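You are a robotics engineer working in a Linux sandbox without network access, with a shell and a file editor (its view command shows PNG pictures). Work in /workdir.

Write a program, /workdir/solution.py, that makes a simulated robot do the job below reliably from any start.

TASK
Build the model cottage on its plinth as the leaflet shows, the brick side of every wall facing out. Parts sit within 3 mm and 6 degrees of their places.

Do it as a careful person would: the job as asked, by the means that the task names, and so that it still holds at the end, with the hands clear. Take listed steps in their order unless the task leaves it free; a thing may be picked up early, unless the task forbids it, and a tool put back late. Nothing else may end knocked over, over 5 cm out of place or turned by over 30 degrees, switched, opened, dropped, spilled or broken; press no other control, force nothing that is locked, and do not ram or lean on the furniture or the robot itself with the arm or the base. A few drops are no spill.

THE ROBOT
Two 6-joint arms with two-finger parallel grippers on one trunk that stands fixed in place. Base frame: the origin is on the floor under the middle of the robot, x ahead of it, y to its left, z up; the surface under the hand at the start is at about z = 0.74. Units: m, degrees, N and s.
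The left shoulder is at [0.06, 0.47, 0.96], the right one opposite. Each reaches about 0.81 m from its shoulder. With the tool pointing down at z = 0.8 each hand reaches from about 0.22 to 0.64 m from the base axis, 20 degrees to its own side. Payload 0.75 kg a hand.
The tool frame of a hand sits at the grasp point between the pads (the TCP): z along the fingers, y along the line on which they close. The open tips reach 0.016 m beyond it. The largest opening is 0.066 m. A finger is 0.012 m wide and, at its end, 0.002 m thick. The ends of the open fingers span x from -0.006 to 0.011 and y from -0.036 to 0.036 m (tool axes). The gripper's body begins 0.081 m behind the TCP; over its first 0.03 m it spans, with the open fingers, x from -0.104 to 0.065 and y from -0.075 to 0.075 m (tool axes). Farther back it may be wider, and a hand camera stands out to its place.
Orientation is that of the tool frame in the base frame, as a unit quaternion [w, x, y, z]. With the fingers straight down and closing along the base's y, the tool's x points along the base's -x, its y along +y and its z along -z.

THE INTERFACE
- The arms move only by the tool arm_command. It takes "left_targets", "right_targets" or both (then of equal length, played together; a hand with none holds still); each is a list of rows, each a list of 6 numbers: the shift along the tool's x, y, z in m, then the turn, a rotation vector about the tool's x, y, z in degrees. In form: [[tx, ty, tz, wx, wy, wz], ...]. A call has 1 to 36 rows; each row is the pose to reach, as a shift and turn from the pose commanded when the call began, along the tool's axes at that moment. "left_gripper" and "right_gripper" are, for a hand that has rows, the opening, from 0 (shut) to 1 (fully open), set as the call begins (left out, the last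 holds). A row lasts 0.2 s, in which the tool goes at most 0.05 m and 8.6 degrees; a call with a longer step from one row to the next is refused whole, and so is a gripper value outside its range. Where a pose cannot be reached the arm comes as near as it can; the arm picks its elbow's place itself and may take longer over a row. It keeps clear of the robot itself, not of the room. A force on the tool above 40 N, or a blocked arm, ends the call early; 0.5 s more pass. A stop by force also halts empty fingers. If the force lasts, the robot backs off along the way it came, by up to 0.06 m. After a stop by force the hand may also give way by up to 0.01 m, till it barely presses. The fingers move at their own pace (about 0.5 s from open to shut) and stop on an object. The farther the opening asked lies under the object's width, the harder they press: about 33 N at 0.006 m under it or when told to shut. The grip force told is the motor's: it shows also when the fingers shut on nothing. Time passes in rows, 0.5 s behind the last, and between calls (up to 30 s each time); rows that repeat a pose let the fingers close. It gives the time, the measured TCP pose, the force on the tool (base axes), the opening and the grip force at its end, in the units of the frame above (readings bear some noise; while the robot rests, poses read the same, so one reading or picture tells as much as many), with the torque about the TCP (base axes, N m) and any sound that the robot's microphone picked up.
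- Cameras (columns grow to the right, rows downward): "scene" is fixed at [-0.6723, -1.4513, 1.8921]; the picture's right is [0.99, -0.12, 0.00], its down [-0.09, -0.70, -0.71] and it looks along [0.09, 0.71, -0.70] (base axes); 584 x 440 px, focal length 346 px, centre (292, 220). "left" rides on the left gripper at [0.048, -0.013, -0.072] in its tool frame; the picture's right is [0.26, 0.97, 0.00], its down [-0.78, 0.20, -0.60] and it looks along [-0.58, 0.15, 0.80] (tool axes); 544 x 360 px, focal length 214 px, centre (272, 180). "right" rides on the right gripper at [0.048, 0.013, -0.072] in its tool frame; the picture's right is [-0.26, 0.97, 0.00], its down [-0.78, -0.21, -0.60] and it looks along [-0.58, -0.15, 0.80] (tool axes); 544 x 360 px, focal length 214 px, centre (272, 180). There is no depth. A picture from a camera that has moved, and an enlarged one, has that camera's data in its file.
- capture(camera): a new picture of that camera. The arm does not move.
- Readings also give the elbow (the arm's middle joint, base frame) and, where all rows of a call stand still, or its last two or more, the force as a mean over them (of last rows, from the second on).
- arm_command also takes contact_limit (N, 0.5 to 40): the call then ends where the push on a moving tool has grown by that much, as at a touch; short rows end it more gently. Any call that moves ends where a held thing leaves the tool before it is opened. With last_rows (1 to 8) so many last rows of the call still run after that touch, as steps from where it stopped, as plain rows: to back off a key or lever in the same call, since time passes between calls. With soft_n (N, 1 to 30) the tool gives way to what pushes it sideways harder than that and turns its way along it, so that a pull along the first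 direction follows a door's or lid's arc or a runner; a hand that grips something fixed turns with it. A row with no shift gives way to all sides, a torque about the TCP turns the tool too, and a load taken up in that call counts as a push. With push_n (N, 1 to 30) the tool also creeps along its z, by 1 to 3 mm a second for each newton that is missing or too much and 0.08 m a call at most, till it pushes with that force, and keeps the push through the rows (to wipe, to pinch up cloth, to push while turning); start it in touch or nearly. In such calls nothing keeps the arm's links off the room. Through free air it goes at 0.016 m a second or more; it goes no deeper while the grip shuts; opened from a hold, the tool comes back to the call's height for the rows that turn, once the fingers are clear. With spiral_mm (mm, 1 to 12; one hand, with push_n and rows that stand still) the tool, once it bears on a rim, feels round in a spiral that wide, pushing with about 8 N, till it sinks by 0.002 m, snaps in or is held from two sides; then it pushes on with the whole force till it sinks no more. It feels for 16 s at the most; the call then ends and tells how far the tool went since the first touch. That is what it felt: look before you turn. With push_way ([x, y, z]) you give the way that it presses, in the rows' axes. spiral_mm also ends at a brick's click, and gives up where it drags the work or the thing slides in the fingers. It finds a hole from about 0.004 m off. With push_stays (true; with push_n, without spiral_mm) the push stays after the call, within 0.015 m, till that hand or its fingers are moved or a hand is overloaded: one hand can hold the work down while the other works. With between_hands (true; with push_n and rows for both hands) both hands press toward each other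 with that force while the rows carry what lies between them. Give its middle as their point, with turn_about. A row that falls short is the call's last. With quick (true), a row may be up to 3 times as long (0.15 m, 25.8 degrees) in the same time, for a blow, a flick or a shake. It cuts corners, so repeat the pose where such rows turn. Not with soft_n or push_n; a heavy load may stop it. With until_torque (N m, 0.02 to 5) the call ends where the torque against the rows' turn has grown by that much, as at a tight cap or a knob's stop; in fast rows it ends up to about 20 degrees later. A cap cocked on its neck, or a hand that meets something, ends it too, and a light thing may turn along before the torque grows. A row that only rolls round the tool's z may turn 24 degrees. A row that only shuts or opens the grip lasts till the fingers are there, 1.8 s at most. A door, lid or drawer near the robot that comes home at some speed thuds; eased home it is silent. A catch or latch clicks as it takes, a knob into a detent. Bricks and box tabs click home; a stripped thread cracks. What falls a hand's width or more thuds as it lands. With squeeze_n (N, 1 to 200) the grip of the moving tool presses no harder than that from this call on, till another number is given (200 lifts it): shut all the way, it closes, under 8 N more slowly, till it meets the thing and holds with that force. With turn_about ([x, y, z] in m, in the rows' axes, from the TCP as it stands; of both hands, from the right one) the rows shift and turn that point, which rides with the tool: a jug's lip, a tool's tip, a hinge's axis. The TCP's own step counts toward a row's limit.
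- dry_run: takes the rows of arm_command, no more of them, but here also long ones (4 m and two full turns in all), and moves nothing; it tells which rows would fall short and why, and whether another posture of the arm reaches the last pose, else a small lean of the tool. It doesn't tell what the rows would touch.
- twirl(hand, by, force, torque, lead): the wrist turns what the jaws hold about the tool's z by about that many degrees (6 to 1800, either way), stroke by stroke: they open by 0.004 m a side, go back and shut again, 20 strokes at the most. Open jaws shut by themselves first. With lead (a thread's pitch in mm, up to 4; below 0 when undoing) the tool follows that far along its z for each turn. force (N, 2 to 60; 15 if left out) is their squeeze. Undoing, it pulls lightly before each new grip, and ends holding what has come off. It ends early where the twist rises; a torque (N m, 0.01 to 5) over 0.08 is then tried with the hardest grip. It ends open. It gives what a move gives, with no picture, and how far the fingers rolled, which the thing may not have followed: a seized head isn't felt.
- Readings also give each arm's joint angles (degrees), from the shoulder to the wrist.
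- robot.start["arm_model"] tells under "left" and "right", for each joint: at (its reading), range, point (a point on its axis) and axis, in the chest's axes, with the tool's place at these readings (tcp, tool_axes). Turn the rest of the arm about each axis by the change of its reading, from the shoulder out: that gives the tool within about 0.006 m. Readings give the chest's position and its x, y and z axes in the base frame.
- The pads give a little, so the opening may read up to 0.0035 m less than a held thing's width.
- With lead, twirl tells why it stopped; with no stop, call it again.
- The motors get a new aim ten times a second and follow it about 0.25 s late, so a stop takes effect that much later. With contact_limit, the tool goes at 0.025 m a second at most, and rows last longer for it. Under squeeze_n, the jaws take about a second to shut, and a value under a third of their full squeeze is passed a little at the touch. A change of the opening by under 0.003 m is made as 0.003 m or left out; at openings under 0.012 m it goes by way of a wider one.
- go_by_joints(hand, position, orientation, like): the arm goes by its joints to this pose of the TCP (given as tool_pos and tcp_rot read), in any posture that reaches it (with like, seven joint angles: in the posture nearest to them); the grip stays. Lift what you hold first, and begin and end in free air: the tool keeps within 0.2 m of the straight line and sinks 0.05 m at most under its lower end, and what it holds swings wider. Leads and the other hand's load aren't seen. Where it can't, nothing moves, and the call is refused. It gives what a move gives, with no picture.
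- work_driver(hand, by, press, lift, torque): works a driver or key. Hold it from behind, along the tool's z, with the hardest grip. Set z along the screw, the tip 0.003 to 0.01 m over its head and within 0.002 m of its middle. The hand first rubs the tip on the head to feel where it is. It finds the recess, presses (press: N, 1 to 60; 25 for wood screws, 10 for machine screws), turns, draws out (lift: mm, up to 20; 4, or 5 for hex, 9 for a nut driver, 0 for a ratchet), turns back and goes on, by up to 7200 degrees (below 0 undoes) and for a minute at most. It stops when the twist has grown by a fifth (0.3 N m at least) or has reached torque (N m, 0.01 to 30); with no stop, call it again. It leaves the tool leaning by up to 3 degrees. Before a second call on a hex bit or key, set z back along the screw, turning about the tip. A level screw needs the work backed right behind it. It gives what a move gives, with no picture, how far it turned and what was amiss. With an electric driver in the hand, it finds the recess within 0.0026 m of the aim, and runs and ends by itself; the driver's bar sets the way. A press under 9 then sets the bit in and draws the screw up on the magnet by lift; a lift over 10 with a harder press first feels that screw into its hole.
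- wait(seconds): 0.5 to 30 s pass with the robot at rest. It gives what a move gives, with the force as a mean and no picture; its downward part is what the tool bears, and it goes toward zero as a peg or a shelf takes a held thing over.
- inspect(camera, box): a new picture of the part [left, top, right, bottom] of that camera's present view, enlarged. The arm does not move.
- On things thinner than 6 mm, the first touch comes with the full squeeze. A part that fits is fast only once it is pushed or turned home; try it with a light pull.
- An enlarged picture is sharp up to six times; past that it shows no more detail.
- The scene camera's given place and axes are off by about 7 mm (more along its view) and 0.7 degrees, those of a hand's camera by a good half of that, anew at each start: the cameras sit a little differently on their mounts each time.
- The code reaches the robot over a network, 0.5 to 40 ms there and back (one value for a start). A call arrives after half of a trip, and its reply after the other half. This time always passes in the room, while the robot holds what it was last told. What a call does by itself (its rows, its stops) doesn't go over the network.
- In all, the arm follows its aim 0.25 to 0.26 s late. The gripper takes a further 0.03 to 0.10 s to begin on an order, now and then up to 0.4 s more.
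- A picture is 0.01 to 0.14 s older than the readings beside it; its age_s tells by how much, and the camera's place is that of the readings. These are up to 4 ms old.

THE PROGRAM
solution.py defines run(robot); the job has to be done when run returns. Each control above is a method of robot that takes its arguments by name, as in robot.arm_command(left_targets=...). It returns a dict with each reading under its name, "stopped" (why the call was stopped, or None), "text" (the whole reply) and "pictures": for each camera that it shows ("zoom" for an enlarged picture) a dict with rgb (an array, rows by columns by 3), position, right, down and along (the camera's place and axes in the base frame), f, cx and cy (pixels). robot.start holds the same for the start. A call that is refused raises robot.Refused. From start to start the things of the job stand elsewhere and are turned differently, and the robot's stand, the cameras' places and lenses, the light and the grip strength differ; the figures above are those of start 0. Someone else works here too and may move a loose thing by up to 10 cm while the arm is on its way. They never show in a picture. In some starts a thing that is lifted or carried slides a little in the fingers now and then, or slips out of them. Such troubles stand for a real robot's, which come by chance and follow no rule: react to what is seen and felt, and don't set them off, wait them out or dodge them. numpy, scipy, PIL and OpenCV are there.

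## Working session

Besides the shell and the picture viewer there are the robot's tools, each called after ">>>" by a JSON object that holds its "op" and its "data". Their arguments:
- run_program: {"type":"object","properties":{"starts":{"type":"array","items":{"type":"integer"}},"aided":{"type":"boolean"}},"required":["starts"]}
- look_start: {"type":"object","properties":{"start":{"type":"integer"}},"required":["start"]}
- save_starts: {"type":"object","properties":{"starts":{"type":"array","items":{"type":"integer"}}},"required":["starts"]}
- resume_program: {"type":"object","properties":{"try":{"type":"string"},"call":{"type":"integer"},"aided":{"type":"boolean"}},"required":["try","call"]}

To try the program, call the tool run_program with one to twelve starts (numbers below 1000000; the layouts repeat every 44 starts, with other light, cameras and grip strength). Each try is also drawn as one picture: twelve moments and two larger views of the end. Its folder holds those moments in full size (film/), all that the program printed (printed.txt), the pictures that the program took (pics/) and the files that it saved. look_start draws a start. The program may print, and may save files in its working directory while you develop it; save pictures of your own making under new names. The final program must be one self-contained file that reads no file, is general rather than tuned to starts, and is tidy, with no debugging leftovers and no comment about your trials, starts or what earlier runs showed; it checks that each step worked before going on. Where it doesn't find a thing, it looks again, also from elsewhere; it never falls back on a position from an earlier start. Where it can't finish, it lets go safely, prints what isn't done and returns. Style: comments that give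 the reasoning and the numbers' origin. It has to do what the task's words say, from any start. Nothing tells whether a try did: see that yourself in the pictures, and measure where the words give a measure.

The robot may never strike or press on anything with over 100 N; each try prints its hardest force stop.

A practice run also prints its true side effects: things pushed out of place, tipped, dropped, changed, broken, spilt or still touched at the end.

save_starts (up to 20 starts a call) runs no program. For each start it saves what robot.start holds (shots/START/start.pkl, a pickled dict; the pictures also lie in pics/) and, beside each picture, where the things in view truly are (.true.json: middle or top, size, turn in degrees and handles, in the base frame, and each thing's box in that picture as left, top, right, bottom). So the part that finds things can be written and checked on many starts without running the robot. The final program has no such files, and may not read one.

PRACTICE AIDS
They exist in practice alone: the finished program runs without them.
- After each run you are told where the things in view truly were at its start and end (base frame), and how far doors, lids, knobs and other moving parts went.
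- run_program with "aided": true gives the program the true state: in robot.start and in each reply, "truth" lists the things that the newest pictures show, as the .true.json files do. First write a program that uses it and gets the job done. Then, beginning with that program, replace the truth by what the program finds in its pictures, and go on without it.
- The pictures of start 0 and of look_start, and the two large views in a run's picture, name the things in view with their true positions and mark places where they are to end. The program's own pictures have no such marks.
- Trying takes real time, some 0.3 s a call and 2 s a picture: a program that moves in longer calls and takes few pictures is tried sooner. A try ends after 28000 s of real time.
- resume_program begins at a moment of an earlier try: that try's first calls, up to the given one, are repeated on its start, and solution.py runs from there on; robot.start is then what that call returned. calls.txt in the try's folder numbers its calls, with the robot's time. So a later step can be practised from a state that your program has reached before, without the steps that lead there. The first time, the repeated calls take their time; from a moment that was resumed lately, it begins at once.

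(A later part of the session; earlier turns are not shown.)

```bash
cd /workdir; cat src/d_fit.py src/e_kinematics.py
```

```text
from b_shape import *  # DEV

# ----------------------------------------------------------------------------
# Fitting poses to the edges in pictures
# ----------------------------------------------------------------------------


class View:
    """A picture, and the frame (a key of the fit's poses) that its camera rides on."""

    def __init__(self, picture, frame, mount):
        self.frame, self.mount = frame, mount
        self.rgb = np.asarray(picture["rgb"])
        self.f = picture["f"]
        self.centre = np.array([picture["cx"], picture["cy"]]) - 0.5    # pixel middles count
        self.size = np.array(self.rgb.shape[1::-1])
        # Logarithms make contrasts independent of the light; the floor keeps grain in the dark down.
        floor = 4 + 0.08 * float(self.rgb.mean())
        self.log = np.log(cv2.GaussianBlur(self.rgb.astype(np.float32), (0, 0), 0.7) + floor)

    def camera(self, poses):
        return poses[self.frame] @ self.mount

    def project(self, camera, points):
        local = (points - camera[:3, 3]) @ camera[:3, :3]
        depth = np.maximum(local[..., 2], 1e-3)
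        return local[..., :2] * (self.f / depth)[..., None] + self.centre, depth

    def inside(self, pixels, border=3):
        return ((pixels > border) & (pixels < self.size - 1 - border)).all(-1)

    def gradient(self, camera, points, normals):
        """How a point's picture moves along its normal when the point moves (px per m)."""
        local = (points - camera[:3, 3]) @ camera[:3, :3]
        slope = -(normals * local[:, :2]).sum(1) / local[:, 2]
        return (np.c_[normals, slope] * (self.f / local[:, 2])[:, None]) @ camera[:3, :3].T


def unhidden(eyes, points, bodies, grow, owner=None):
    """Which points none of the bodies [(name, shape, pose)] hides. They count as grown by so
    much, as their places are unsure; not so the one that the points lie on."""
    free = np.ones(len(points), bool)
    for name, shape, T in bodies if len(points) else ():
        back = inv(T)
        local_eyes, local = apply(back, eyes), apply(back, points)
        if shape.bounds.hides(local_eyes, local, max(grow, 0)).any() or shape.bounds.near(local_eyes):
            for solid in shape.solids:
                free &= ~solid.hides(local_eyes, local, -0.4 * MM if name == owner else grow)
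    return free


def edge_points(shape, eye, sharpness):
    """The edge points that face an eye (shape's axes): place, way, marked side, tone. Fine edges
    count where a millimetre on their face covers enough of the picture (`sharpness`: focal length)."""
    E = shape.edges
    distance = np.linalg.norm(eye - E[:, 0], axis=1)
    sight = (eye - E[:, 0]) / distance[:, None]
    facing = np.maximum((sight * E[:, 4]).sum(1), (sight * E[:, 5]).sum(1))
    flat = (E[:, 4] == E[:, 5]).all(1)
    across = np.abs((cross(sight, E[:, 1]) * E[:, 2]).sum(1))
    keep = facing > np.where(flat, 0.15, 0.0)      # a pattern seen at under 9 degrees is a blur
    keep &= ~shape.fine | (sharpness * across * MM / distance > 0.5)
    found = [E[keep, :4]]
    for z, radius, slope in shape.rounds:      # the outline of bodies turned about z
        c = (radius + slope * (eye[2] - z)) / max(np.hypot(eye[0], eye[1]), 1e-6)
        for sign in (-1, 1):
            angle = np.arctan2(eye[1], eye[0]) + sign * np.arccos(np.clip(c, -1, 1))
            out = np.c_[np.cos(angle), np.sin(angle), 0 * angle]
            found.append(np.stack([out * radius[:, None] + z[:, None] * EZ, unit(out * slope + EZ), -out,
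                                   0 * out], 1)[np.abs(c) < 0.95])
    return np.concatenate(found)


class Trace:
    """The edge points of one thing in one view, and the contrast across each of them."""

    def __init__(self, view, name, bodies, poses, most, fine):
        self.view, self.name = view, name
        camera, T = view.camera(poses), poses[name]
        E = edge_points(bodies[name], apply(inv(T), camera[:3, 3]), view.f * fine)
        E = E[view.inside(view.project(camera, apply(T, E[:, 0]))[0])]
        if len(E) > 2 * most:
            E = E[RANDOM.permutation(len(E))[:2 * most]]
        E = E[unhidden(camera[:3, 3], apply(T, E[:, 0]), [(n, bodies[n], poses[n]) for n in bodies], 1.2 * MM, name)]
        if len(E) > most:
            E = E[RANDOM.permutation(len(E))[:most]]
        self.E = E

    def lay(self, poses):
        """Pixels of the points, and the unit normals there toward the marked side."""
        view, T = self.view, poses[self.name]
        camera = view.camera(poses)
        pixels, ahead, aside = (view.project(camera, apply(T, self.E[:, 0] + d))[0]
                                for d in (0, self.E[:, 1] * 1e-4, self.E[:, 2] * 1e-4))
        normals = unit(ahead - pixels)[:, ::-1] * [1, -1]
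        return pixels, normals * np.where((normals * (aside - pixels)).sum(1) < 0, -1, 1)[:, None]

    def measure(self, poses, reach):
        """Reads the contrast along every normal, `reach` pixels each way, and finds its peaks."""
        self.pixels, self.normals = self.lay(poses)
        steps = np.arange(-reach - 2, reach + 3)
        line = self.pixels[:, None] + steps[:, None] * self.normals[:, None]
        along = (self.normals[:, ::-1] * [1, -1])[:, None]
        profile = sum(cv2.remap(self.view.log, (line + k * along).astype(np.float32), None, cv2.INTER_LINEAR,
                                borderMode=cv2.BORDER_REPLICATE) for k in (-1.5, 0, 1.5)) / 3
        change = profile[:, 2:] - profile[:, :-2]
        tone = self.E[:, 3]
        known = tone.any(1)[:, None]
        contrast = np.where(known, np.einsum("nsc,nc->ns", change, tone), 0.7 * np.linalg.norm(change, axis=2))
        before, here, after = contrast[:, :-2], contrast[:, 1:-1], contrast[:, 2:]
        peak = (here >= before) & (here > after) & (here > 0.025)
        self.offsets = steps[2:-2] + np.where(peak, 0.5 * (before - after), 0) / np.where(
            peak, before + after - 2 * here, -1)
        # Strength saturates, so that a faint edge in the shade counts nearly like one in the sun;
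        # a ripple beside a much stronger edge counts less.
        strongest = cv2.dilate(np.abs(here).astype(np.float32), np.ones((1, 7), np.uint8))
        self.strength = np.where(peak, here / (np.abs(here) + 0.06 + 0.25 * strongest) / 0.8, 0)

    def best_edges(self, moved, width):
        """For points that have moved so far along their normals (one row of them each): the way
        to the best edge within about `width` pixels, and its weight."""
        gaps = self.offsets[:, None] - moved[:, :, None]
        votes = self.strength[:, None] / (1 + (gaps / width) ** 2) ** 2
        best = votes.argmax(2)[:, :, None]
        return [np.take_along_axis(w, best, 2)[:, :, 0] for w in (gaps, votes)]

    def pull(self, poses, width):
        """The points, their pixels per metre, the ways to their edges and the weights of these."""
        view = self.view
        camera = view.camera(poses)
        points = apply(poses[self.name], self.E[:, 0])
        moved = ((view.project(camera, points)[0] - self.pixels) * self.normals).sum(1)
        gap, weight = self.best_edges(moved[:, None], width)
        return points, view.gradient(camera, points, self.normals), gap[:, 0], weight[:, 0]


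def skew(v):
    return np.array([[0, -v[2], v[1]], [v[2], 0, -v[0]], [-v[1], v[0], 0]])


def variance(gradient, width):
    """Neighbouring points err alike, so each counts as good to a pixel and 0.25 mm only."""
    return max(1.0, width / 2) ** 2 + (gradient ** 2).sum(1) * (0.25 * MM) ** 2


class Fit:
    """Gauss-Newton fit of the poses of hands and things to pictures and to what is known beforehand.

    priors: name -> (parent or None, pose in the parent, six deviations along the pose's own axes).
    A frame without a prior stays where it is. bodies: name -> shape."""

    def __init__(self, views, poses, priors, bodies, traced, most=350):
        self.views, self.poses, self.priors, self.bodies = views, dict(poses), priors, bodies
        self.traced, self.most = traced, most
        self.slot = {name: slice(6 * i, 6 * i + 6) for i, name in enumerate(priors)}
        self.traces, self.cov = [], None

    def trace(self, fine):
        traces = (Trace(v, n, self.bodies, self.poses, self.most, fine) for v in self.views for n in self.traced)
        self.traces = [t for t in traces if len(t.E) >= 4]

    def prior_terms(self):
        n = 6 * len(self.slot)
        H, g, cost = np.zeros((n, n)), np.zeros(n), 0.0
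        for name, (parent, mean, sigma) in self.priors.items():
            T = self.poses[name]
            expected = mean if parent is None else self.poses[parent] @ mean
            J = np.zeros((6, n))
            J[:, self.slot[name]] = np.eye(6)
            if parent in self.slot:
                J[:, self.slot[parent]] = -np.eye(6)
                J[3:, self.slot[parent]][:, :3] = skew(T[:3, 3] - self.poses[parent][:3, 3])
            W = np.kron(np.eye(2), expected[:3, :3].T) / sigma[:, None]
            J, r = W @ J, W @ change_to(T, expected)
            H, g, cost = H + J.T @ J, g + J.T @ r, cost + r @ r
        return H, g, cost

    def jacobian(self, trace, points, gradient):
        J = np.zeros((len(points), 6 * len(self.slot)))
        for frame, sign in ((trace.name, 1), (trace.view.frame, -1)):
            if frame in self.slot:
                J[:, self.slot[frame]] += sign * np.c_[cross(points - self.poses[frame][:3, 3], gradient), gradient]
        return J

    def move(self, change):
        for name, slot in self.slot.items():
            self.poses[name] = nudged(self.poses[name], change[slot])
        return self

    def settle(self, widths=(2.5, 1.5), fine=True):
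        self.trace(fine)
        for width in widths:
            for trace in self.traces:
                trace.measure(self.poses, int(2 * width + 3))
            for _ in range(3):
                H, g, _ = self.prior_terms()
                for trace in self.traces:
                    points, gradient, gap, weight = trace.pull(self.poses, width)
                    J, weight = self.jacobian(trace, points, gradient), weight / variance(gradient, width)
                    H, g = H + J.T @ (J * weight[:, None]), g + J.T @ (weight * gap)
                self.cov = np.linalg.inv(H)
                self.move(self.cov @ g)
        return self

    def hunt(self, starts=150, finalists=4):
        """Settles from many starts at once, since parallel edges make false hollows. The starts run
        on the contrasts read once along the present normals; the best few are then fitted in full."""
        self.trace(fine=False)
        if not self.traces:
            return self.settle()
        H, g, _ = self.prior_terms()
        changes = RANDOM.normal(size=(starts, len(g))) @ np.linalg.cholesky(np.linalg.inv(H)).T
        changes *= np.linspace(0, 1.6, starts)[:, None]
        terms = []
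        for trace in self.traces:
            points = apply(self.poses[trace.name], trace.E[:, 0])
            gradient = trace.view.gradient(trace.view.camera(self.poses), points, trace.lay(self.poses)[1])
            J = self.jacobian(trace, points, gradient)
            reach = int(min(45, np.percentile(np.abs(J @ changes.T), 97) + 5))
            trace.measure(self.poses, reach)
            terms.append((trace, J, gradient, np.arange(-reach - 5, reach + 6)))
        for width, rounds in ((4, 3), (2, 3)):
            tables = [trace.best_edges(steps + np.zeros((len(J), 1)), width) for trace, J, _, steps in terms]
            for _ in range(rounds):
                Hs, gs = H + np.zeros((starts, 1, 1)), g - changes @ H
                score = changes @ g - 0.5 * ((changes @ H) * changes).sum(1)
                for (trace, J, gradient, steps), (gaps, votes) in zip(terms, tables):
                    moved = changes @ J.T
                    at = np.arange(len(J)), np.clip(np.rint(moved).astype(int) - steps[0], 0, len(steps) - 1)
                    weight = votes[at] / variance(gradient, width)
                    Hs = Hs + (weight @ (J[:, :, None] * J[:, None]).reshape(len(J), -1)).reshape(Hs.shape)
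                    gs, score = gs + (weight * (gaps[at] + steps[at[1]] - moved)) @ J, score + votes[at].sum(1)
                changes = changes + np.linalg.solve(Hs, gs[:, :, None])[:, :, 0]
        shifts, chosen = changes @ np.concatenate([J for _, J, _, _ in terms]).T, []
        for i in np.argsort(-score):
            if len(chosen) < finalists and all(np.abs(shifts[i] - shifts[k]).mean() > 2 for k in chosen):
                chosen.append(i)
        fits = [Fit(self.views, self.poses, self.priors, self.bodies, self.traced, self.most).move(changes[i])
                .settle((3,), fine=False).settle() for i in chosen]
        return max(fits, key=Fit.merit)

    def merit(self):
        """The mean support of all things, less what the fit costs against the priors."""
        votes = [self.support(name) for name in self.traced]
        return (sum(s * n for s, n in votes) - 0.5 * self.prior_terms()[2]) / (sum(n for _, n in votes) + 10)

    def support(self, name, frame=None):
        """The share of a thing's edge points that lie on an edge, and how many are in sight."""
        traces = [t for t in self.traces if t.name == name and frame in (None, t.view.frame)]
        if not traces:
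            return 0.0, 0
        weights = np.concatenate([t.pull(self.poses, 1.8)[3] for t in traces])
        return float(weights.mean()), len(weights)

    def deviation(self, name):
        return np.sqrt(np.diag(self.cov)[self.slot[name]])
from a_geometry import *  # DEV

# ----------------------------------------------------------------------------
# The arms. Lengths are those of robot.start["arm_model"]. The left arm counts its
# three roll joints the other way round; here both count like the right one.
# ----------------------------------------------------------------------------
SIDES = ("left", "right")
SHOULDER = {"left": np.array([0.06, 0.47, 0.96]), "right": np.array([0.06, -0.47, 0.96])}
JOINT_SIGN = {"left": np.array([-1, 1, 1, -1, 1, -1]), "right": np.ones(6)}
ELBOW_OFFSET, UPPER_ARM, FOREARM, HAND = 0.05955, 0.3, 0.3, 0.19975


def about(axis, angle):
    """Rotations about y (axis 1) or z (axis 2) for an array of angles."""
    i, j = (2, 0) if axis == 1 else (0, 1)
    R = np.zeros(np.shape(angle) + (3, 3))
    R[..., axis, axis] = 1
    R[..., i, i] = R[..., j, j] = np.cos(angle)
    R[..., j, i] = np.sin(angle)
    R[..., i, j] = -R[..., j, i]
    return R


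def chain(side, q):
    """For joint angles (..., 6): the tool's pose, the joints' axes and points on them."""
    R0 = about(2, q[..., 0])
    R1 = R0 @ about(1, q[..., 1])
    R2 = R0 @ about(1, q[..., 1] + q[..., 2])
    R3 = R2 @ about(2, q[..., 3])
    R4 = R3 @ about(1, q[..., 4])
    elbow = SHOULDER[side] + R1 @ [ELBOW_OFFSET, 0, UPPER_ARM]
    wrist = elbow + FOREARM * R2[..., 2]
    tool = pose(wrist + HAND * R4[..., 2], R4 @ about(2, q[..., 5]))
    shoulder = SHOULDER[side] + 0 * elbow
    axes = np.stack([R0[..., 2], R0[..., 1], R0[..., 1], R2[..., 2], R3[..., 1], R4[..., 2]], -2)
    return tool, axes, np.stack([shoulder, shoulder, elbow, wrist, wrist, wrist], -2)


def forward(side, q):
    return chain(side, np.asarray(q))[0]


def joint_jacobian(side, q):
    tool, axes, points = chain(side, q)
    return np.c_[axes, cross(axes, tool[:3, 3] - points)].T


def inverse(side, T):
    """Joint angles (elbow up, wrist bent forward) for tool poses; NaN where out of reach."""
    wrist = T[..., :3, 3] - HAND * T[..., :3, 2] - SHOULDER[side]
    out, up = np.hypot(wrist[..., 0], wrist[..., 1]), wrist[..., 2]
    span, link = np.hypot(out, up), np.hypot(ELBOW_OFFSET, UPPER_ARM)
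    kink = np.arctan2(ELBOW_OFFSET, UPPER_ARM)
    with np.errstate(invalid="ignore"):
        bend = np.arccos((span ** 2 - link ** 2 - FOREARM ** 2) / (2 * link * FOREARM))
    lift = np.arctan2(out, up) - np.arctan2(FOREARM * np.sin(bend), link + FOREARM * np.cos(bend))
    q0, q1, q2 = np.arctan2(wrist[..., 1], wrist[..., 0]), lift - kink, bend + kink
    M = np.swapaxes(about(2, q0) @ about(1, q1 + q2), -1, -2) @ T[..., :3, :3]
    return np.stack([q0, q1, q2, np.arctan2(M[..., 1, 2], M[..., 0, 2]),
                     np.arccos(np.clip(M[..., 2, 2], -1, 1)), np.arctan2(M[..., 2, 1], -M[..., 2, 0])], -1)


def read_joints(side, reply):
    """The motors' angles. They are told to 0.1 degree only; the places of the elbow and the
    tool, told to 0.1 mm, sharpen them."""
    q = np.delete(reply[side + "_joint angles"], 2) * DEG * JOINT_SIGN[side]
    tool, axes, points = chain(side, q)
    elbow = cross(axes, points[2] - points).T * (np.arange(6) < 2)
    A = np.r_[np.eye(6) / (0.03 * DEG), np.r_[joint_jacobian(side, q)[3:], elbow] / (0.1 * MM)]
    miss = np.r_[reply[side + "_tool_pos"] - tool[:3, 3], reply[side + "_elbow"] - points[2]]
    return q + np.linalg.lstsq(A, np.r_[np.zeros(6), miss / (0.1 * MM)], rcond=None)[0]
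```

```bash
cd /workdir; cat src/f_arm.py src/g_plinth.py src/h_room.py
```

```text
from d_fit import *  # DEV
from e_kinematics import *  # DEV

# A joint stops short of its aim by its friction; these half-widths were measured by moving
# each joint to and fro. The shoulder also sags in step with the wrist's distance.
FRICTION = np.array([0.12, 0.95, 0.46, 0.18, 0.22, 0.10]) * DEG
SHOULDER_SAG, ELBOW_SAG = 2.6 * DEG, 0.3 * DEG
FULL_OPENING = 0.066
PICTURE = np.array([544, 360])


def camera_of(picture):
    U, _, V = np.linalg.svd(np.stack([picture["right"], picture["down"], picture["along"]], 1))
    return pose(picture["position"], U @ V)


class Arm:
    """One arm. `q` and `tool` are its true angles and pose: the readings plus the offsets found."""

    def __init__(self, robot, side):
        self.robot, self.side = robot, side
        self.offsets = np.zeros(6)
        self.take(robot.start)
        self.aim = self.reading - self.sag(self.reading)    # what the motors are told, as far as known
        self.short_moves = 0
        picture = robot.start["pictures"][side]
        self.f = picture["f"]
        self.told_mount = self.mount = inv(forward(side, self.reading)) @ camera_of(picture)

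    @property
    def q(self):
        return self.reading + self.offsets

    @property
    def tool(self):
        return forward(self.side, self.q)

    def take(self, reply):
        self.reading = read_joints(self.side, reply)
        self.width = reply[self.side + "_width"]
        self.force = np.array(reply[self.side + "_ft_force"])

    def sag(self, q):
        wrist = chain(self.side, q)[2][3] - SHOULDER[self.side]
        return np.array([0, SHOULDER_SAG * np.hypot(wrist[0], wrist[1]), ELBOW_SAG, 0, 0, 0])

    def aims(self, path, stride):
        """Aims that take the joints through `path`, each leading by its friction the way it turns."""
        here, aims = self.reading, [self.aim]
        lead = np.clip(self.aim + self.sag(here) - here, -FRICTION, FRICTION)
        for goal in np.asarray(path) - self.offsets:
            way = goal - here
            lead = np.where(np.abs(way) > 0.02 * DEG, FRICTION * np.sign(way), lead)
            distance, angle = apart(*(forward(self.side, here + way * np.arange(k, k + 8)[:, None] / 8)
                                      for k in (0, 1)))
            rows = 8 * max(distance.max() / stride, angle.max() / min(7.5 * DEG, 200 * DEG * stride))
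            for share in np.linspace(0, 1, int(rows) + 2):
                # The first of these only takes up the friction.
                aim = here + share * way - self.sag(here + share * way) + lead
                if np.abs(aim - aims[-1]).max() > 1e-5:
                    aims.append(aim)
            here = goal
        return aims[1:] or aims

    def send(self, aims, **options):
        """Plays aims in calls of 36 rows; returns why the arm was stopped, if it was."""
        for first in range(0, len(aims), 36):
            batch = aims[first:first + 36]
            local = inv(forward(self.side, self.aim)) @ forward(self.side, np.array(batch))
            rows = np.c_[local[:, :3, 3], rotvec(local[:, :3, :3]) / DEG]
            reply = self.robot.arm_command(**{self.side + "_targets": rows.tolist()}, **options)
            self.take(reply)
            self.aim = batch[-1]
            if reply["stopped"]:
                self.aim, self.short_moves = self.reading - self.sag(self.reading), 0
                return reply["stopped"]
        return None

    def follow(self, path, stride=0.03, touching=False, **options):
        """Goes through the true joint angles of `path`, `stride` metres a row at most.
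        In free air, what is left of the way tells how far the aim is misjudged. Every move adds
        a scatter of its own, so over short moves in one place the correction is averaged."""
        far = apart(self.tool, forward(self.side, path[-1]))[0] > 0.03
        stopped = self.send(self.aims(path, stride), **options)
        if not stopped and not touching:
            self.short_moves = 1 if far else self.short_moves + 1
            self.aim = self.aim + (self.q - path[-1]) * max(0.35, 1 / self.short_moves)
        return stopped

    def grip(self, opening, squeeze=200):
        return self.send([self.aim] * 2, squeeze_n=squeeze,
                         **{self.side + "_gripper": float(np.clip(opening / FULL_OPENING, 0, 1))})

    def picture(self, points=None):
        """A new picture; with `points`, enlarged so that it just holds them (six times at most)."""
        if points is None:
            picture = self.robot.capture(camera=self.side)["pictures"][self.side]
        else:
            local = apply(inv(self.tool @ self.mount), points)
            pixels = np.clip(local[:, :2] / np.maximum(local[:, 2:], 0.02) * self.f + PICTURE / 2, 0, PICTURE)
            size = PICTURE * np.clip((np.ptp(pixels, axis=0) / PICTURE).max() * 1.1, 1 / 6, 1)
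            corner = np.clip((pixels.min(0) + pixels.max(0) - size) / 2, 0, PICTURE - size)
            box = [int(round(v)) for v in np.r_[corner, corner + size]]
            picture = self.robot.inspect(camera=self.side, box=box)["pictures"]["zoom"]
        # The arm creeps at rest; the picture tells where it is now.
        now = change_to(forward(self.side, self.reading), camera_of(picture) @ inv(self.told_mount))
        J = joint_jacobian(self.side, self.reading) / spread(0.01, 0.1)[:, None]
        self.reading = self.reading + np.linalg.solve(J.T @ J + np.eye(6) / (0.1 * DEG) ** 2,
                                                      J.T @ (now / spread(0.01, 0.1)))
        return View(picture, self.side, self.mount)


def calibrate(arms, sightings, plinth):
    """Finds the joints' offsets, the cameras' mounts and the plinth's place that explain all
    sightings: (side, readings, plinth in the camera's axes, covariance). Returns the plinth's
    pose and each sighting's misfit in standard deviations."""
    scale = np.r_[np.tile(np.r_[np.full(6, 3 * DEG), spread(0.5, 4)], 2), 0.1, 0.1, 1]
    sides = np.array([SIDES.index(s[0]) for s in sightings])
    readings, seen = (np.array([s[k] for s in sightings]) for k in (1, 2))
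    # Offsets and mounts explain the hand's pose to about 0.1 degree and 0.6 mm.
    whiten = np.array([np.linalg.inv(np.linalg.cholesky(s[3] + np.diag(spread(0.12, 0.6) ** 2))) for s in sightings])

    def unpack(x):
        x = x * scale
        found = [(x[12 * i:12 * i + 6], nudged(arms[side].told_mount, x[12 * i + 6:12 * i + 12]))
                 for i, side in enumerate(SIDES)]
        return found, upright(plinth[0, 3] + x[24], plinth[1, 3] + x[25], plinth[2, 3], yaw_of(plinth) + x[26])

    def misfit(x):
        found, place = unpack(x)
        cameras = np.zeros_like(seen)
        for i, (offsets, mount) in enumerate(found):
            cameras[sides == i] = forward(SIDES[i], readings[sides == i] + offsets) @ mount
        return np.r_[(whiten @ change_to(place, cameras @ seen)[:, :, None]).ravel(), x]

    result = least_squares(misfit, np.zeros(27), loss="soft_l1", f_scale=2.0, max_nfev=12)
    found, place = unpack(result.x)
    for side, (offsets, mount) in zip(SIDES, found):
        arms[side].offsets, arms[side].mount = offsets, mount
    return place, np.sqrt((result.fun[:-27].reshape(-1, 6) ** 2).mean(1))
from f_arm import *  # DEV
from c_kit import *  # DEV



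def plinth_guesses(view, camera, count=6):
    """Poses of the plinth, best first, from a top view of the table in 4 mm cells: a warm floor
    and path in cold cobbles, and dark holes. Correlation makes it independent of the light."""
    cell, n = 4, 200
    x, y = np.meshgrid(np.arange(-102, 103, cell), np.arange(-84, 85, cell))
    hole = within(x, y, HOLES)
    warmth = np.where(within(x, y, [FLOOR]), 1, 0.5 * within(x, y, [PATH])) * ~hole + 0.4 * hole
    template = np.dstack([warmth, -0.8 * hole]).astype(np.float32)
    picture = np.dstack([view.log[..., 0] - view.log[..., 2], 0.5 * view.log.mean(2)])
    u, v = np.meshgrid(np.arange(n) - n / 2, np.arange(n) - n / 2)
    found = []
    # An uncalibrated camera may be 6 degrees off, which makes the plinth look a tenth larger or smaller.
    for z, yaw in itertools.product((-0.03, 0, 0.03), np.arange(0, 360, 6) * DEG):
        T = upright(0.47, 0, PLINTH_TOP + z, yaw)
        pixels = view.project(camera, apply(T, np.dstack([u, v, 0 * u]) * cell * MM))[0].astype(np.float32)
        top = cv2.remap(picture, pixels, None, cv2.INTER_LINEAR, borderValue=picture.mean((0, 1)).tolist())
        _, score, _, at = cv2.minMaxLoc(cv2.matchTemplate(top, template, cv2.TM_CCOEFF_NORMED))
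        middle = (np.array(at) + (np.array(x.shape[::-1]) - 1) / 2 - n / 2) * cell * MM
        found.append((score, T @ upright(*middle, 0)))
    return [T for _, T in sorted(found, key=lambda f: -f[0])[:count]]


def sight_plinth(view, tool, guess, slack):
    """Fits the plinth to one picture, first without the cobbles, whose pattern repeats."""
    fit = Fit([view], {view.frame: tool, "plinth": guess}, {"plinth": (None, guess, slack)},
              {"plinth": SHAPES["plinth"]}, ["plinth"], 600)
    return fit.settle((10, 7, 5, 3, 2), fine=False).settle((2.5, 1.5, 1.5))
from c_robot import *  # DEV
from f_arm import *  # DEV

# ----------------------------------------------------------------------------
# Moving about without touching anything
# ----------------------------------------------------------------------------
OTHER = dict(zip(SIDES, SIDES[::-1]))
DOWN = np.diag([-1.0, 1, -1])
# The joints' ranges less a margin. The elbow stays bent by 15 degrees, as a stretched arm
# is hard to steer, and the wrist by 18, as its two roll joints would line up.
LOWEST = np.array([-110, -60, 26, -168, 18, -168]) * DEG
HIGHEST = np.array([110, 66, 150, 168, 121, 168]) * DEG
EFFORT = np.array([1.5, 1.5, 1.2, 0.6, 0.6, 0.35])      # how much a joint's turning counts in a way's length
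HOME = {side: inverse(side, pose((0.24, y, 1.10), DOWN)) for side, y in zip(SIDES, (0.56, -0.56))}


class Trouble(Exception):
    """A step did not work; the message says what was seen or felt."""


def allowed(Q):
    """Within the ranges; the bulky side of the hand must not fold back against the forearm."""
    folded = Q[..., 4] + 22 * DEG * np.maximum(0, -np.cos(Q[..., 5])) > HIGHEST[4]
    return ((Q > LOWEST) & (Q < HIGHEST)).all(-1) & ~folded


def strain(Q):
    """A cost for postures near full stretch, a straight wrist or the ends of the ranges."""
    room = np.minimum(Q - LOWEST, HIGHEST - Q) / (np.array([10, 10, 22, 60, 20, 20]) * DEG)
    return (np.clip(1 - room, 0, 1) ** 2).sum(-1)


def opening_of(width):
    return int(round(width / MM))


class Room:
    """The arms, and the things as far as they are known."""

    def __init__(self, robot):
        self.robot = robot
        self.arms = {side: Arm(robot, side) for side in SIDES}
        self.shapes = {"surroundings": SURROUNDINGS}
        self.places = {"surroundings": np.eye(4)}       # things at rest
        self.held = {}                                  # side -> (name, pose in the tool)

    def links(self, side, Q, width):
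        """An arm's bodies at many postures: [(name, shape, poses)]."""
        tool, axes, points = chain(side, Q)
        y, z = axes[..., 2, :], axes[..., 3, :]
        return [(side, hand_shape(side, opening_of(width)), tool),
                (side + " forearm", FOREARM_SHAPE, pose(points[..., 2, :], np.stack([cross(y, z), y, z], -1)))]

    def bodies(self, sides=SIDES, without=()):
        """All that is there now, with the given arms and their loads: [(name, shape, pose)]."""
        found = [(name, self.shapes[name], T) for name, T in self.places.items()]
        for side in sides:
            arm = self.arms[side]
            found += self.links(side, arm.q, arm.width)
            if side in self.held:
                name, grasp = self.held[side]
                found.append((name, self.shapes[name], arm.tool @ grasp))
        return [body for body in found if body[0] not in without]

    def gaps(self, side, Q, others, width=None, load=None, cap=0.025):
        """How clear an arm, with a load (shape, pose in the tool), stays of other bodies."""
        moving = self.links(side, Q, self.arms[side].width if width is None else width)
        if load:
            moving.append((None, load[0], moving[0][2] @ load[1]))
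        return clearance(solids_of(moving), solids_of(others), cap)

    def load(self, side):
        if side in self.held:
            return self.shapes[self.held[side][0]], self.held[side][1]
        return None

    def route(self, side, goal, margin=0.016):
        """Via points from here to a posture, or None: the shortest way through a net of likely
        postures, whose links are checked only when a way uses them."""
        start, others, load = self.arms[side].q, self.bodies([OTHER[side]]), self.load(side)
        ends = np.array([start, goal])
        tools, end_gaps = forward(side, ends), np.maximum(self.gaps(side, ends, others, load=load), 0)
        nodes = [ends, [HOME[side]]]
        for d in (0.04, 0.09, 0.16):
            nodes += [inverse(side, shifted(tools, EZ * d)), inverse(side, tools @ pose(-EZ * d)),
                      ends - np.array([0, 2.2 * d, 0, 0, 0, 0]), ends + np.array([0, -4 * d, 2.5 * d, 0, 0, 0])]
        nodes = np.concatenate(nodes)
        likely = nodes[np.isfinite(nodes).all(1)]
        a, b = likely[RANDOM.integers(len(likely), size=(2, 70))]
        nodes = np.r_[likely, a + (b - a) * RANDOM.random((70, 6)) + RANDOM.normal(size=(70, 6)) * 6 * DEG]

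        def clear(Q):
            # Close to the ends the way need not be clearer than they are.
            away = np.linalg.norm(forward(side, Q)[:, None, :3, 3] - tools[:, :3, 3], axis=2)
            need = np.minimum(margin, (end_gaps - 1.5 * MM + 0.15 * away).min(1))
            return (self.gaps(side, Q, others, load=load, cap=margin) >= need) | (need < 0)

        nodes = nodes[(np.arange(len(nodes)) < 2) | allowed(nodes) & clear(nodes)]
        costs = np.linalg.norm((nodes[:, None] - nodes) * EFFORT, axis=2) + 0.2
        checked = set()
        for _ in range(200):
            total, previous = dijkstra(costs, indices=0, return_predecessors=True)
            if not np.isfinite(total[1]):
                break
            way = [1]
            while way[0]:
                way.insert(0, previous[way[0]])
            for i, k in set(zip(way, way[1:])) - checked:
                share = np.linspace(0, 1, int(costs[i, k] / 0.025))[:, None]     # about every centimetre
                if not clear(nodes[i] + share * (nodes[k] - nodes[i])).all():
                    costs[i, k] = costs[k, i] = 0
                    break
                checked.add((i, k))
            else:
                return nodes[way[1:]]
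        return None

    def go(self, side, goal):
        """Brings an arm to a posture, sending the other one home if it is in the way."""
        way, other = self.route(side, goal), OTHER[side]
        if way is None and np.abs(self.arms[other].q - HOME[other]).max() > 0.1:
            aside = self.route(other, HOME[other])
            if aside is not None:
                self.follow(other, aside)
                way = self.route(side, goal)
        if way is None:
            way = self.route(side, goal, margin=0.007)
        if way is None:
            raise Trouble(f"no free way for the {side} arm")
        self.follow(side, way)

    def follow(self, side, path, stride=None, **options):
        stopped = self.arms[side].follow(path, stride or (0.025 if side in self.held else 0.04), **options)
        if stopped:
            raise Trouble(f"the {side} arm was stopped: {stopped}")

    def line(self, side, goal):
        """The postures along a straight way of the tool to a pose."""
        here = self.arms[side].tool
        distance, angle = apart(here, goal)
        n = int(max(distance / 0.03, angle / (8 * DEG))) + 1
        path = inverse(side, nudged(here, change_to(here, goal) * np.arange(1, n + 1)[:, None] / n))
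        if not ((path > LOWEST - 9 * DEG) & (path < HIGHEST + 4 * DEG)).all():
            raise Trouble(f"a straight move is out of the {side} arm's reach")
        return path

    def slide(self, side, goal, stride=0.012, **options):
        self.follow(side, self.line(side, goal), stride, **options)

    def viewpoints(self, side, points, distance, others, elevation=(25, 90), count=250, margin=0.02):
        """Free postures that aim the camera at points, their cameras, and which points each one sees."""
        arm, n = self.arms[side], 30 * count
        bearing, roll = RANDOM.uniform(-np.pi, np.pi, (2, n))
        R = about(2, bearing) @ about(1, np.pi / 2 + RANDOM.uniform(*elevation, n) * DEG) @ about(2, roll)
        # The fingers leave the picture free from the tool's z axis to 25 degrees beside it.
        turn = R @ about(1, 12 * DEG)
        eyes = (points.min(0) + points.max(0)) / 2 - RANDOM.uniform(*distance, (n, 1)) * R[:, :, 2]
        Q = inverse(side, pose(eyes - turn @ arm.mount[:3, 3], turn))
        Q = Q[allowed(Q) & (np.abs(Q[:, 3]) < 100 * DEG)][:2 * count]
        Q = Q[self.gaps(side, Q, others, load=self.load(side), cap=margin) >= margin][:count]
        return Q, forward(side, Q) @ arm.mount, self.visible(side, Q, points, others)

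    def visible(self, side, Q, points, others):
        """For each posture, which of the points are in the picture and not hidden."""
        arm, tools = self.arms[side], forward(side, Q)
        local = (points - tools[:, None, :3, 3]) @ tools[:, :3, :3]
        seen = (local - arm.mount[:3, 3]) @ arm.mount[:3, :3]
        free = (np.abs(seen[..., :2]) * arm.f < seen[..., 2:] * (PICTURE / 2 - 6)).all(2)
        own = [(side, hand_shape(side, opening_of(arm.width)), np.eye(4))]
        own += [("load", *self.load(side))] if side in self.held else []
        free[free] = unhidden(arm.mount[:3, 3], local[free], own, 2 * MM)
        view, point = np.nonzero(free)
        free[free] = unhidden((tools @ arm.mount)[view, :3, 3], points[point], others, -0.5 * MM)
        return free


def solids_of(bodies):
    return [(solid, T) for _, shape, T in bodies for solid in shape.solids]
```

```bash
cd /workdir; cat dev/sv.py dev/world.py dev/truth.py dev/util.py dev/mont.py dev/base.py; cat solution.py; ls runs | tail -20
```

```text
"""survey helpers without collision checks"""
from util import *
from g_plinth import *
LOW=np.array([-100,-60,25,-170,15,-170])*DEG; HIGH=np.array([100,70,150,170,123,170])*DEG
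DOWN=np.diag([-1.,1,-1])
def ok(q): return ((q>LOW)&(q<HIGH)).all(-1)
def line(arm,T,**kw):
    A=arm.tool; d=change_to(A,T); n=int(max(np.linalg.norm(d[3:])/0.02,np.linalg.norm(d[:3])/(8*DEG)))+1
    Q=inverse(arm.side,nudged(A,d*np.arange(1,n+1)[:,None]/n)); assert np.isfinite(Q).all()
    s=arm.follow(Q,**kw)
    if s: print('STOP',s)
    return s
def go(arm,T):
    q=inverse(arm.side,T); assert ok(q),q/DEG
    s=arm.follow([q],0.04)
    if s: print('STOP',s)
def exact(arm,T,n=2):
    for _ in range(n):
        if apart(arm.tool,T)[0]<0.8*MM: break
        line(arm,T)
def looks(arm,target,n,dist,el=(35,89),rng=np.random.default_rng(0),az=(-180,180)):
    a,e,r,d=(rng.uniform(*x,n) for x in (np.array(az)*DEG,np.array(el)*DEG,(-np.pi,np.pi),dist))
    R=about(2,a)@about(1,np.pi/2+e)@about(2,r)
    tool=R@about(1,12*DEG)
    T=pose(target-d[:,None]*R[:,:,2]-tool@arm.mount[:3,3],tool); q=inverse(arm.side,T); k=ok(q)
    return T[k],q[k]
def calib(arms,plinth,n=10):
    S=[]
    corners=np.array(level((-.11,.11),(-.09,.09),0))
    for side,sg in (('left',1),('right',-1)): go(arms[side],pose([0.25,0.38*sg,1.08],DOWN))
    for side,sg in (('left',1),('right',-1)):
        arm=arms[side]; T,Q=looks(arm,plinth[:3,3],6000,(0.27,0.40),(45,89))
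        k=(T[:,2,3]>0.98)&(T[:,2,2]<-0.6)&(T[:,0,3]<0.56)&(Q[:,4]>30*DEG)&(abs(Q[:,3])<80*DEG); T,Q=T[k],Q[k]
        ch=[np.argmin(abs(Q-arm.q).max(1))]
        while len(ch)<n: ch.append(np.argmax(np.min([np.linalg.norm((Q-Q[c])*[2,2,2,1,1.5,.6],axis=1) for c in ch],0)))
        err=None
        while ch:
            c=min(ch,key=lambda c:abs(Q[c]-arm.q).max()); ch.remove(c); arm.follow([Q[c]],0.04)
            v=arm.picture(apply(plinth,corners*(1.4 if len([s for s in S if s[0]==side])<2 else 1)))
            f=sight_plinth(v,arm.tool,plinth,spread(3,15))
            if f.support('plinth')[0]<0.6:
                f=max((sight_plinth(v,arm.tool,g,spread(5,25)) for g in plinth_guesses(v,arm.tool@arm.mount)),key=lambda f:f.support('plinth')[0])
            print(side,round(f.support('plinth')[0],2),end='; ')
            if f.support('plinth')[0]>0.55:
                S.append((side,arm.reading,inv(arm.tool@arm.mount)@f.poses['plinth'],f.cov)); plinth,mis=calibrate(arms,S,plinth)
        go(arm,pose([0.25,0.38*sg,1.08],DOWN))
    print('\n',mis,plinth[:3,3],yaw_of(plinth)/DEG)
    for a in arms.values(): print(a.offsets/DEG,change_to(a.told_mount,a.mount)/spread(1,1))
    return plinth
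def rec(arm,v): return dict(rgb=v.rgb,f=v.f,cx=v.centre[0]+.5,cy=v.centre[1]+.5,cam=arm.tool@arm.mount,side=arm.side)
"""true poses of the things from the saved starts (development only)"""
from util import *
from h_room import *
import truth
NAMES={'cottage plinth':'plinth','doorway wall':'doorway wall','weathered wall':'weathered wall','model door':'door','chimney stack':'stack','model lamp post':'lamp post','slate roof':'roof','chimney pot':'pot','wall parts board':'wall board','roof parts board':'roof board','corner pier':'pier','gable wall':'gable'}
def true_pose(kind,t):
    R=rot(EZ*t['yaw']*DEG); sh=SHAPES[kind]
    if t['tilt']>3: R=R@rot(EY*t['tilt']*DEG)
    return pose(np.array(t['centre'])-R@sh.middle,R)
def true_places(i):
    P={};S={}
    for n,ts in truth.things(i%44).items():
        if n not in NAMES: continue
        k=NAMES[n]
        for j,t in enumerate(sorted(ts,key=lambda t:t['centre'][0])):
            name=k if k not in('pier','gable') else f'pier {j+1}' if k=='pier' else ('first gable','second gable')[j]
            P[name]=true_pose(k,t); S[name]=SHAPES[k]
    for n,xy,z in (('pot',(.099,-.013),.008),('lamp post',(-.021,-.085),.026)):
        if n not in P: P[n]=P['roof board']@pose([*xy,z]); S[n]=SHAPES[n]
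    m=(P['wall board'][:3,3]+P['roof board'][:3,3])/2
    P['leaflet']=pose(m); S['leaflet']=LEAFLET
    return P,S
def wire(o,bodies,gain=.7,col=(0,255,0)):
    V=View(o,'c',np.eye(4)); im=(255*(o['rgb'][:,:,::-1]/255.)**gain).astype(np.uint8).copy()
    for n,sh,T in bodies:
        for s in sh.solids:
            on=np.abs(s.corners@s.planes[:,:3].T+s.planes[:,3])<1e-6; px,d=V.project(o['cam'],apply(T,s.corners))
            for a,b in zip(*np.nonzero(np.triu(on@on.T.astype(int)>=2,1))):
                if min(d[a],d[b])>.02: cv2.line(im,tuple((px[a]*16).astype(int)),tuple((px[b]*16).astype(int)),col,1,cv2.LINE_AA,4)
    return cv2.rotate(im,cv2.ROTATE_180)
import json,glob,numpy as np
def things(i):
    out={}
    for f in sorted(glob.glob(f'/workdir/shots/{i}/pics/*.true.json')):
        for t in json.load(open(f))['things']: out[(t['name'],tuple(t['centre']))]=t
    d={}
    for t in out.values(): d.setdefault(t['name'],[]).append(t)
    return d
if __name__=='__main__':
    np.set_printoptions(precision=3,suppress=True,linewidth=170)
    A={}
    for i in range(44):
        d=things(i); w=d.get('wall parts board')
        if not w: print(i,'no wall board'); continue
        for n,ts in d.items():
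            for t in ts: A.setdefault(n,[]).append(np.r_[np.array(t['centre'])-[*w[0]['centre'][:2],0],t['size'],t['yaw'],t['tilt']])
    for n,a in A.items(): a=np.array(a); print(n,len(a),'\n   ',a.min(0),'\n   ',a.max(0))
    print([ (i,len(things(i).get('corner pier',[]))) for i in range(44) if len(things(i).get('corner pier',[]))<4])
    print(np.array([things(i)['wall parts board'][0]['centre'][:2] for i in range(44) if 'wall parts board' in things(i)]).T)
import sys, pickle, time, glob, json, os
sys.path.insert(0,'/workdir/src'); sys.path.insert(0,'/workdir/dev')
from d_fit import *
from mont import mont
np.set_printoptions(precision=2,suppress=True,linewidth=170)
def campose(p):
    U,_,V=np.linalg.svd(np.stack([p['right'],p['down'],p['along']],1)); return pose(p['position'],U@V)
def readpose(r,side):
    q=r[side+'_tcp_rot']; return pose(r[side+'_tool_pos'],Rotation.from_quat([q[1],q[2],q[3],q[0]]).as_matrix())
def draw(fit,view,k=1,gain=1.0):
    im=cv2.convertScaleAbs(view.rgb[:,:,::-1].copy(),alpha=gain)
    if k!=1: im=cv2.resize(im,None,fx=k,fy=k,interpolation=cv2.INTER_CUBIC)
    for t in fit.traces:
        if t.view is view:
            px,n=t.lay(fit.poses)
            w=t.pull(fit.poses,1.8)[3] if hasattr(t,'offsets') else np.ones(len(px))
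            for p,nn,ww in zip((px+.5)*k-.5,n,w):
                d=np.array([nn[1],-nn[0]])*1.5*k
                cv2.line(im,tuple(np.round((p-d)*16).astype(int)),tuple(np.round((p+d)*16).astype(int)),(0,255,0) if ww>0.4 else (255,0,255),1,cv2.LINE_AA,4)
    return cv2.rotate(im,cv2.ROTATE_180)
import sys, glob, cv2, numpy as np
def mont(files, cols, out, rot=False, scale=1.0, label=True):
    ims=[]
    for f in files:
        im=cv2.imread(f) if isinstance(f,str) else f
        if rot: im=cv2.rotate(im,cv2.ROTATE_180)
        if scale!=1: im=cv2.resize(im,None,fx=scale,fy=scale,interpolation=cv2.INTER_AREA if scale<1 else cv2.INTER_CUBIC)
        im=im.copy()
        if label and isinstance(f,str): cv2.putText(im,f.split('/')[-1][:-4],(3,14),0,0.45,(0,255,255),1)
        ims.append(im)
    h=max(i.shape[0] for i in ims); w=max(i.shape[1] for i in ims)
    rows=(len(ims)+cols-1)//cols
    M=np.zeros((rows*h,cols*w,3),np.uint8)
    for k,im in enumerate(ims): M[k//cols*h:k//cols*h+im.shape[0],k%cols*w:k%cols*w+im.shape[1]]=im
    cv2.imwrite(out,M)
if __name__=='__main__':
    a=sys.argv[1:]
    rot='-r' in a; a=[x for x in a if x!='-r']
    sc=1.0
    if '-s' in a: i=a.index('-s'); sc=float(a[i+1]); del a[i:i+2]
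    mont(a[2:],int(a[0]),a[1],rot,sc)
import numpy as np, time, pickle, os
from scipy.spatial.transform import Rotation as Rot
def q2R(q): return Rot.from_quat([q[1],q[2],q[3],q[0]]).as_matrix()
def rv(v): return Rot.from_rotvec(np.radians(np.array(v,float))).as_matrix()
DOWN=np.diag([-1.,1,-1])
class Arm:
    def __init__(s,robot,side):
        s.robot=robot; s.side=side; s.last=robot.start
        s.p=np.array(robot.start[side+'_tool_pos']); s.R=q2R(robot.start[side+'_tcp_rot'])
    def read(s):
        return np.array(s.last[s.side+'_tool_pos']), q2R(s.last[s.side+'_tcp_rot'])
    def go(s,p,R=None,grip=None,step=0.03,ang=7,hold=1,**kw):
        p=np.array(p,float); R=s.R if R is None else R
        while True:
            d=s.R.T@(p-s.p); w=np.degrees(Rot.from_matrix(s.R.T@R).as_rotvec())
            n=max(1,int(np.ceil(max(np.linalg.norm(d)/step,np.linalg.norm(w)/ang))))
            m=min(n,36-hold)
            rows=[list(map(float,np.r_[d,w]*(i+1)/n)) for i in range(m)]
            if m==n: rows+= [rows[-1]]*hold
            a={s.side+'_targets':rows}
            if grip is not None: a[s.side+'_gripper']=grip
            s.last=s.robot.arm_command(**a,**kw)
            s.p=s.p+s.R@d*m/n; s.R=s.R@rv(w*m/n)
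            if s.last['stopped']: print('STOP',s.last['stopped']); return s.last
            if m==n: return s.last
CAM={'left':(np.array([0.048,-0.013,-0.072]),np.array([[0.26,0.97,0],[-0.78,0.20,-0.60],[-0.58,0.15,0.80]]).T),
     'right':(np.array([0.048,0.013,-0.072]),np.array([[-0.26,0.97,0],[-0.78,-0.21,-0.60],[-0.58,-0.15,0.80]]).T)}
def proj(pic,P):
    d=np.asarray(P,float)-np.array(pic['position'])
    z=d@np.array(pic['along'])
    return np.stack([pic['cx']+pic['f']*(d@np.array(pic['right']))/z,pic['cy']+pic['f']*(d@np.array(pic['down']))/z],-1)
def camnow(arm):
    p,R=arm.read(); c,C=CAM[arm.side]; M=R@C
    return dict(position=p+R@c,right=M[:,0],down=M[:,1],along=M[:,2],f=213.8,cx=272,cy=180)
def zoom(arm,P,k):
    u=proj(camnow(arm),P); w,h=544/k,360/k
    x=float(np.clip(u[0]-w/2,0,544-w)); y=float(np.clip(u[1]-h/2,0,360-h))
    return arm.robot.inspect(camera=arm.side,box=[round(x),round(y),round(x+w),round(y+h)])['pictures']['zoom']
def aim(arm,P,dist,az,el,roll=0,off=0,**kw):
    """camera at dist from P looking along azimuth az, el degrees below level; the target sits off degrees above picture centre"""
    R=rv([0,0,az])@rv([0,-(90-el-36+off),0])@DOWN
    v=rv([0,0,az])@np.array([np.cos(np.radians(el)),0,-np.sin(np.radians(el))])
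    c=np.array(P)-dist*v
    return arm.go(c-R@CAM[arm.side][0],R,**kw)
import sys; sys.path.insert(0,'/workdir/dev')
from sv import *
def run(robot):
    D=pickle.load(open('/workdir/runs/013_start0/grip.pkl','rb'))
    arms={s:Arm(robot,s) for s in SIDES}
    for s,a in arms.items(): a.offsets,a.mount,_=D['cal'][s]
    for side,sg in (('left',1),('right',-1)): go(arms[side],pose([0.25,0.38*sg,1.08],DOWN))
    out=[]
    def side_view(W,target,dist,el,az):
        T,Q=looks(W,np.array(target),60000,(dist,dist+0.01),(el-2,el+2),az=(az-12,az+12))
        k=np.argmin(abs(Q[:,3])+abs(Q[:,5])*0.3+3*(T[:,2,0]>0)); W.follow([Q[k]],0.04)
    jobs=[('pier','left',[0.374,0.150,0.834],0,0.087,0.045),('doorway','left',[0.295,0.283,0.822],-90,0.072,0.025),('weathered','left',[0.36,0.283,0.822],-90,0.072,0.025),
          ('gable','left',[0.435,0.283,0.866],-90,0.121,0.025),('door','right',[0.316,-0.219,0.824],89,0.068,0.025),('stack','right',[0.312,-0.388,0.912],-1,0.178,0.05),
          ('lamp','right',[0.314,-0.284,0.842],-1,0.097,0.04),('pot','right',[0.385,-0.405,0.772],-1,0.024,0.04),('roof','right',[0.459,-0.286,0.825],89,0.072,0.035)]
    for name,side,p,yaw,h,op in jobs[3:]:
        A=arms[side]; W=arms['right' if side=='left' else 'left']; sg=1 if side=='left' else -1
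        G=pose(p,rot(EZ*yaw*DEG)@DOWN); up=pose([p[0],p[1],1.06],G[:3,:3])
        go(A,up); A.grip(op); line(A,shifted(G,[0,0,0.03])); exact(A,shifted(G,[0,0,0.03]))
        out.append(dict(rec(A,A.picture(apply(G,box_corners((-.05,.05),(-.04,.04),(0,.07))))),what=name,tag='pre',tool=A.tool))
        line(A,G,stride=0.015); exact(A,G); A.grip(0); w0=A.width; at=A.tool
        line(A,shifted(at,[0,0,0.04]),stride=0.01,touching=True); f=A.force; line(A,up)
        print(name,'width',w0,A.width,'err',change_to(G,at)/spread(1,1),f,A.force)
        out.append(dict(rec(A,A.picture(apply(A.tool,box_corners((-.05,.05),(-.03,.03),(-0.01,h))))),what=name,tag='own',tool=A.tool))
        r=0.1 if name=='roof' else 0.065 if name in('doorway','weathered','gable') else 0.02
        S=np.array([0.36,0.14*sg,max(1.0,0.95+h*0.7)]); go(A,pose(S,G[:3,:3])); mid=S-[0,0,h/2]
        for el in (0,-22):
            side_view(W,mid,0.30 if name in('roof','stack') else 0.24,el,80*sg)
            for roll in ((0,45,90,180,270) if el==0 else (30,120,210)):
                c=[q for q in (inverse(side,pose(S,rot(EZ*(yaw+roll-10*sg)*DEG)@DOWN)),) if ok(q)]
                if not c: continue
                A.follow(c,0.04)
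                v=W.picture(apply(A.tool,box_corners((-r,r),(-r*.7,r*.7),(-0.015,h+0.005)))); out.append(dict(rec(W,v),what=name,tag=(el,roll),tool=A.tool,width=A.width))
        go(W,pose([0.25,-0.38*sg,1.08],DOWN))
        go(A,up); line(A,shifted(at,[0,0,0.027])); exact(A,shifted(at,[0,0,0.027]),3); line(A,at,stride=0.008,touching=True)
        print('  back',change_to(at,A.tool)/spread(1,1),A.force,A.width)
        A.grip(op); line(A,up); go(A,pose([0.25,0.38*sg,1.08],DOWN))
        pickle.dump(out,open('parts.pkl','wb'))
002_start1
005_start0
006_start0
007_start0
008_start0
009_start0
010_start24
010_start30
011_start24
011_start30
012_start30
013_start0
014_start0
015_start0
```

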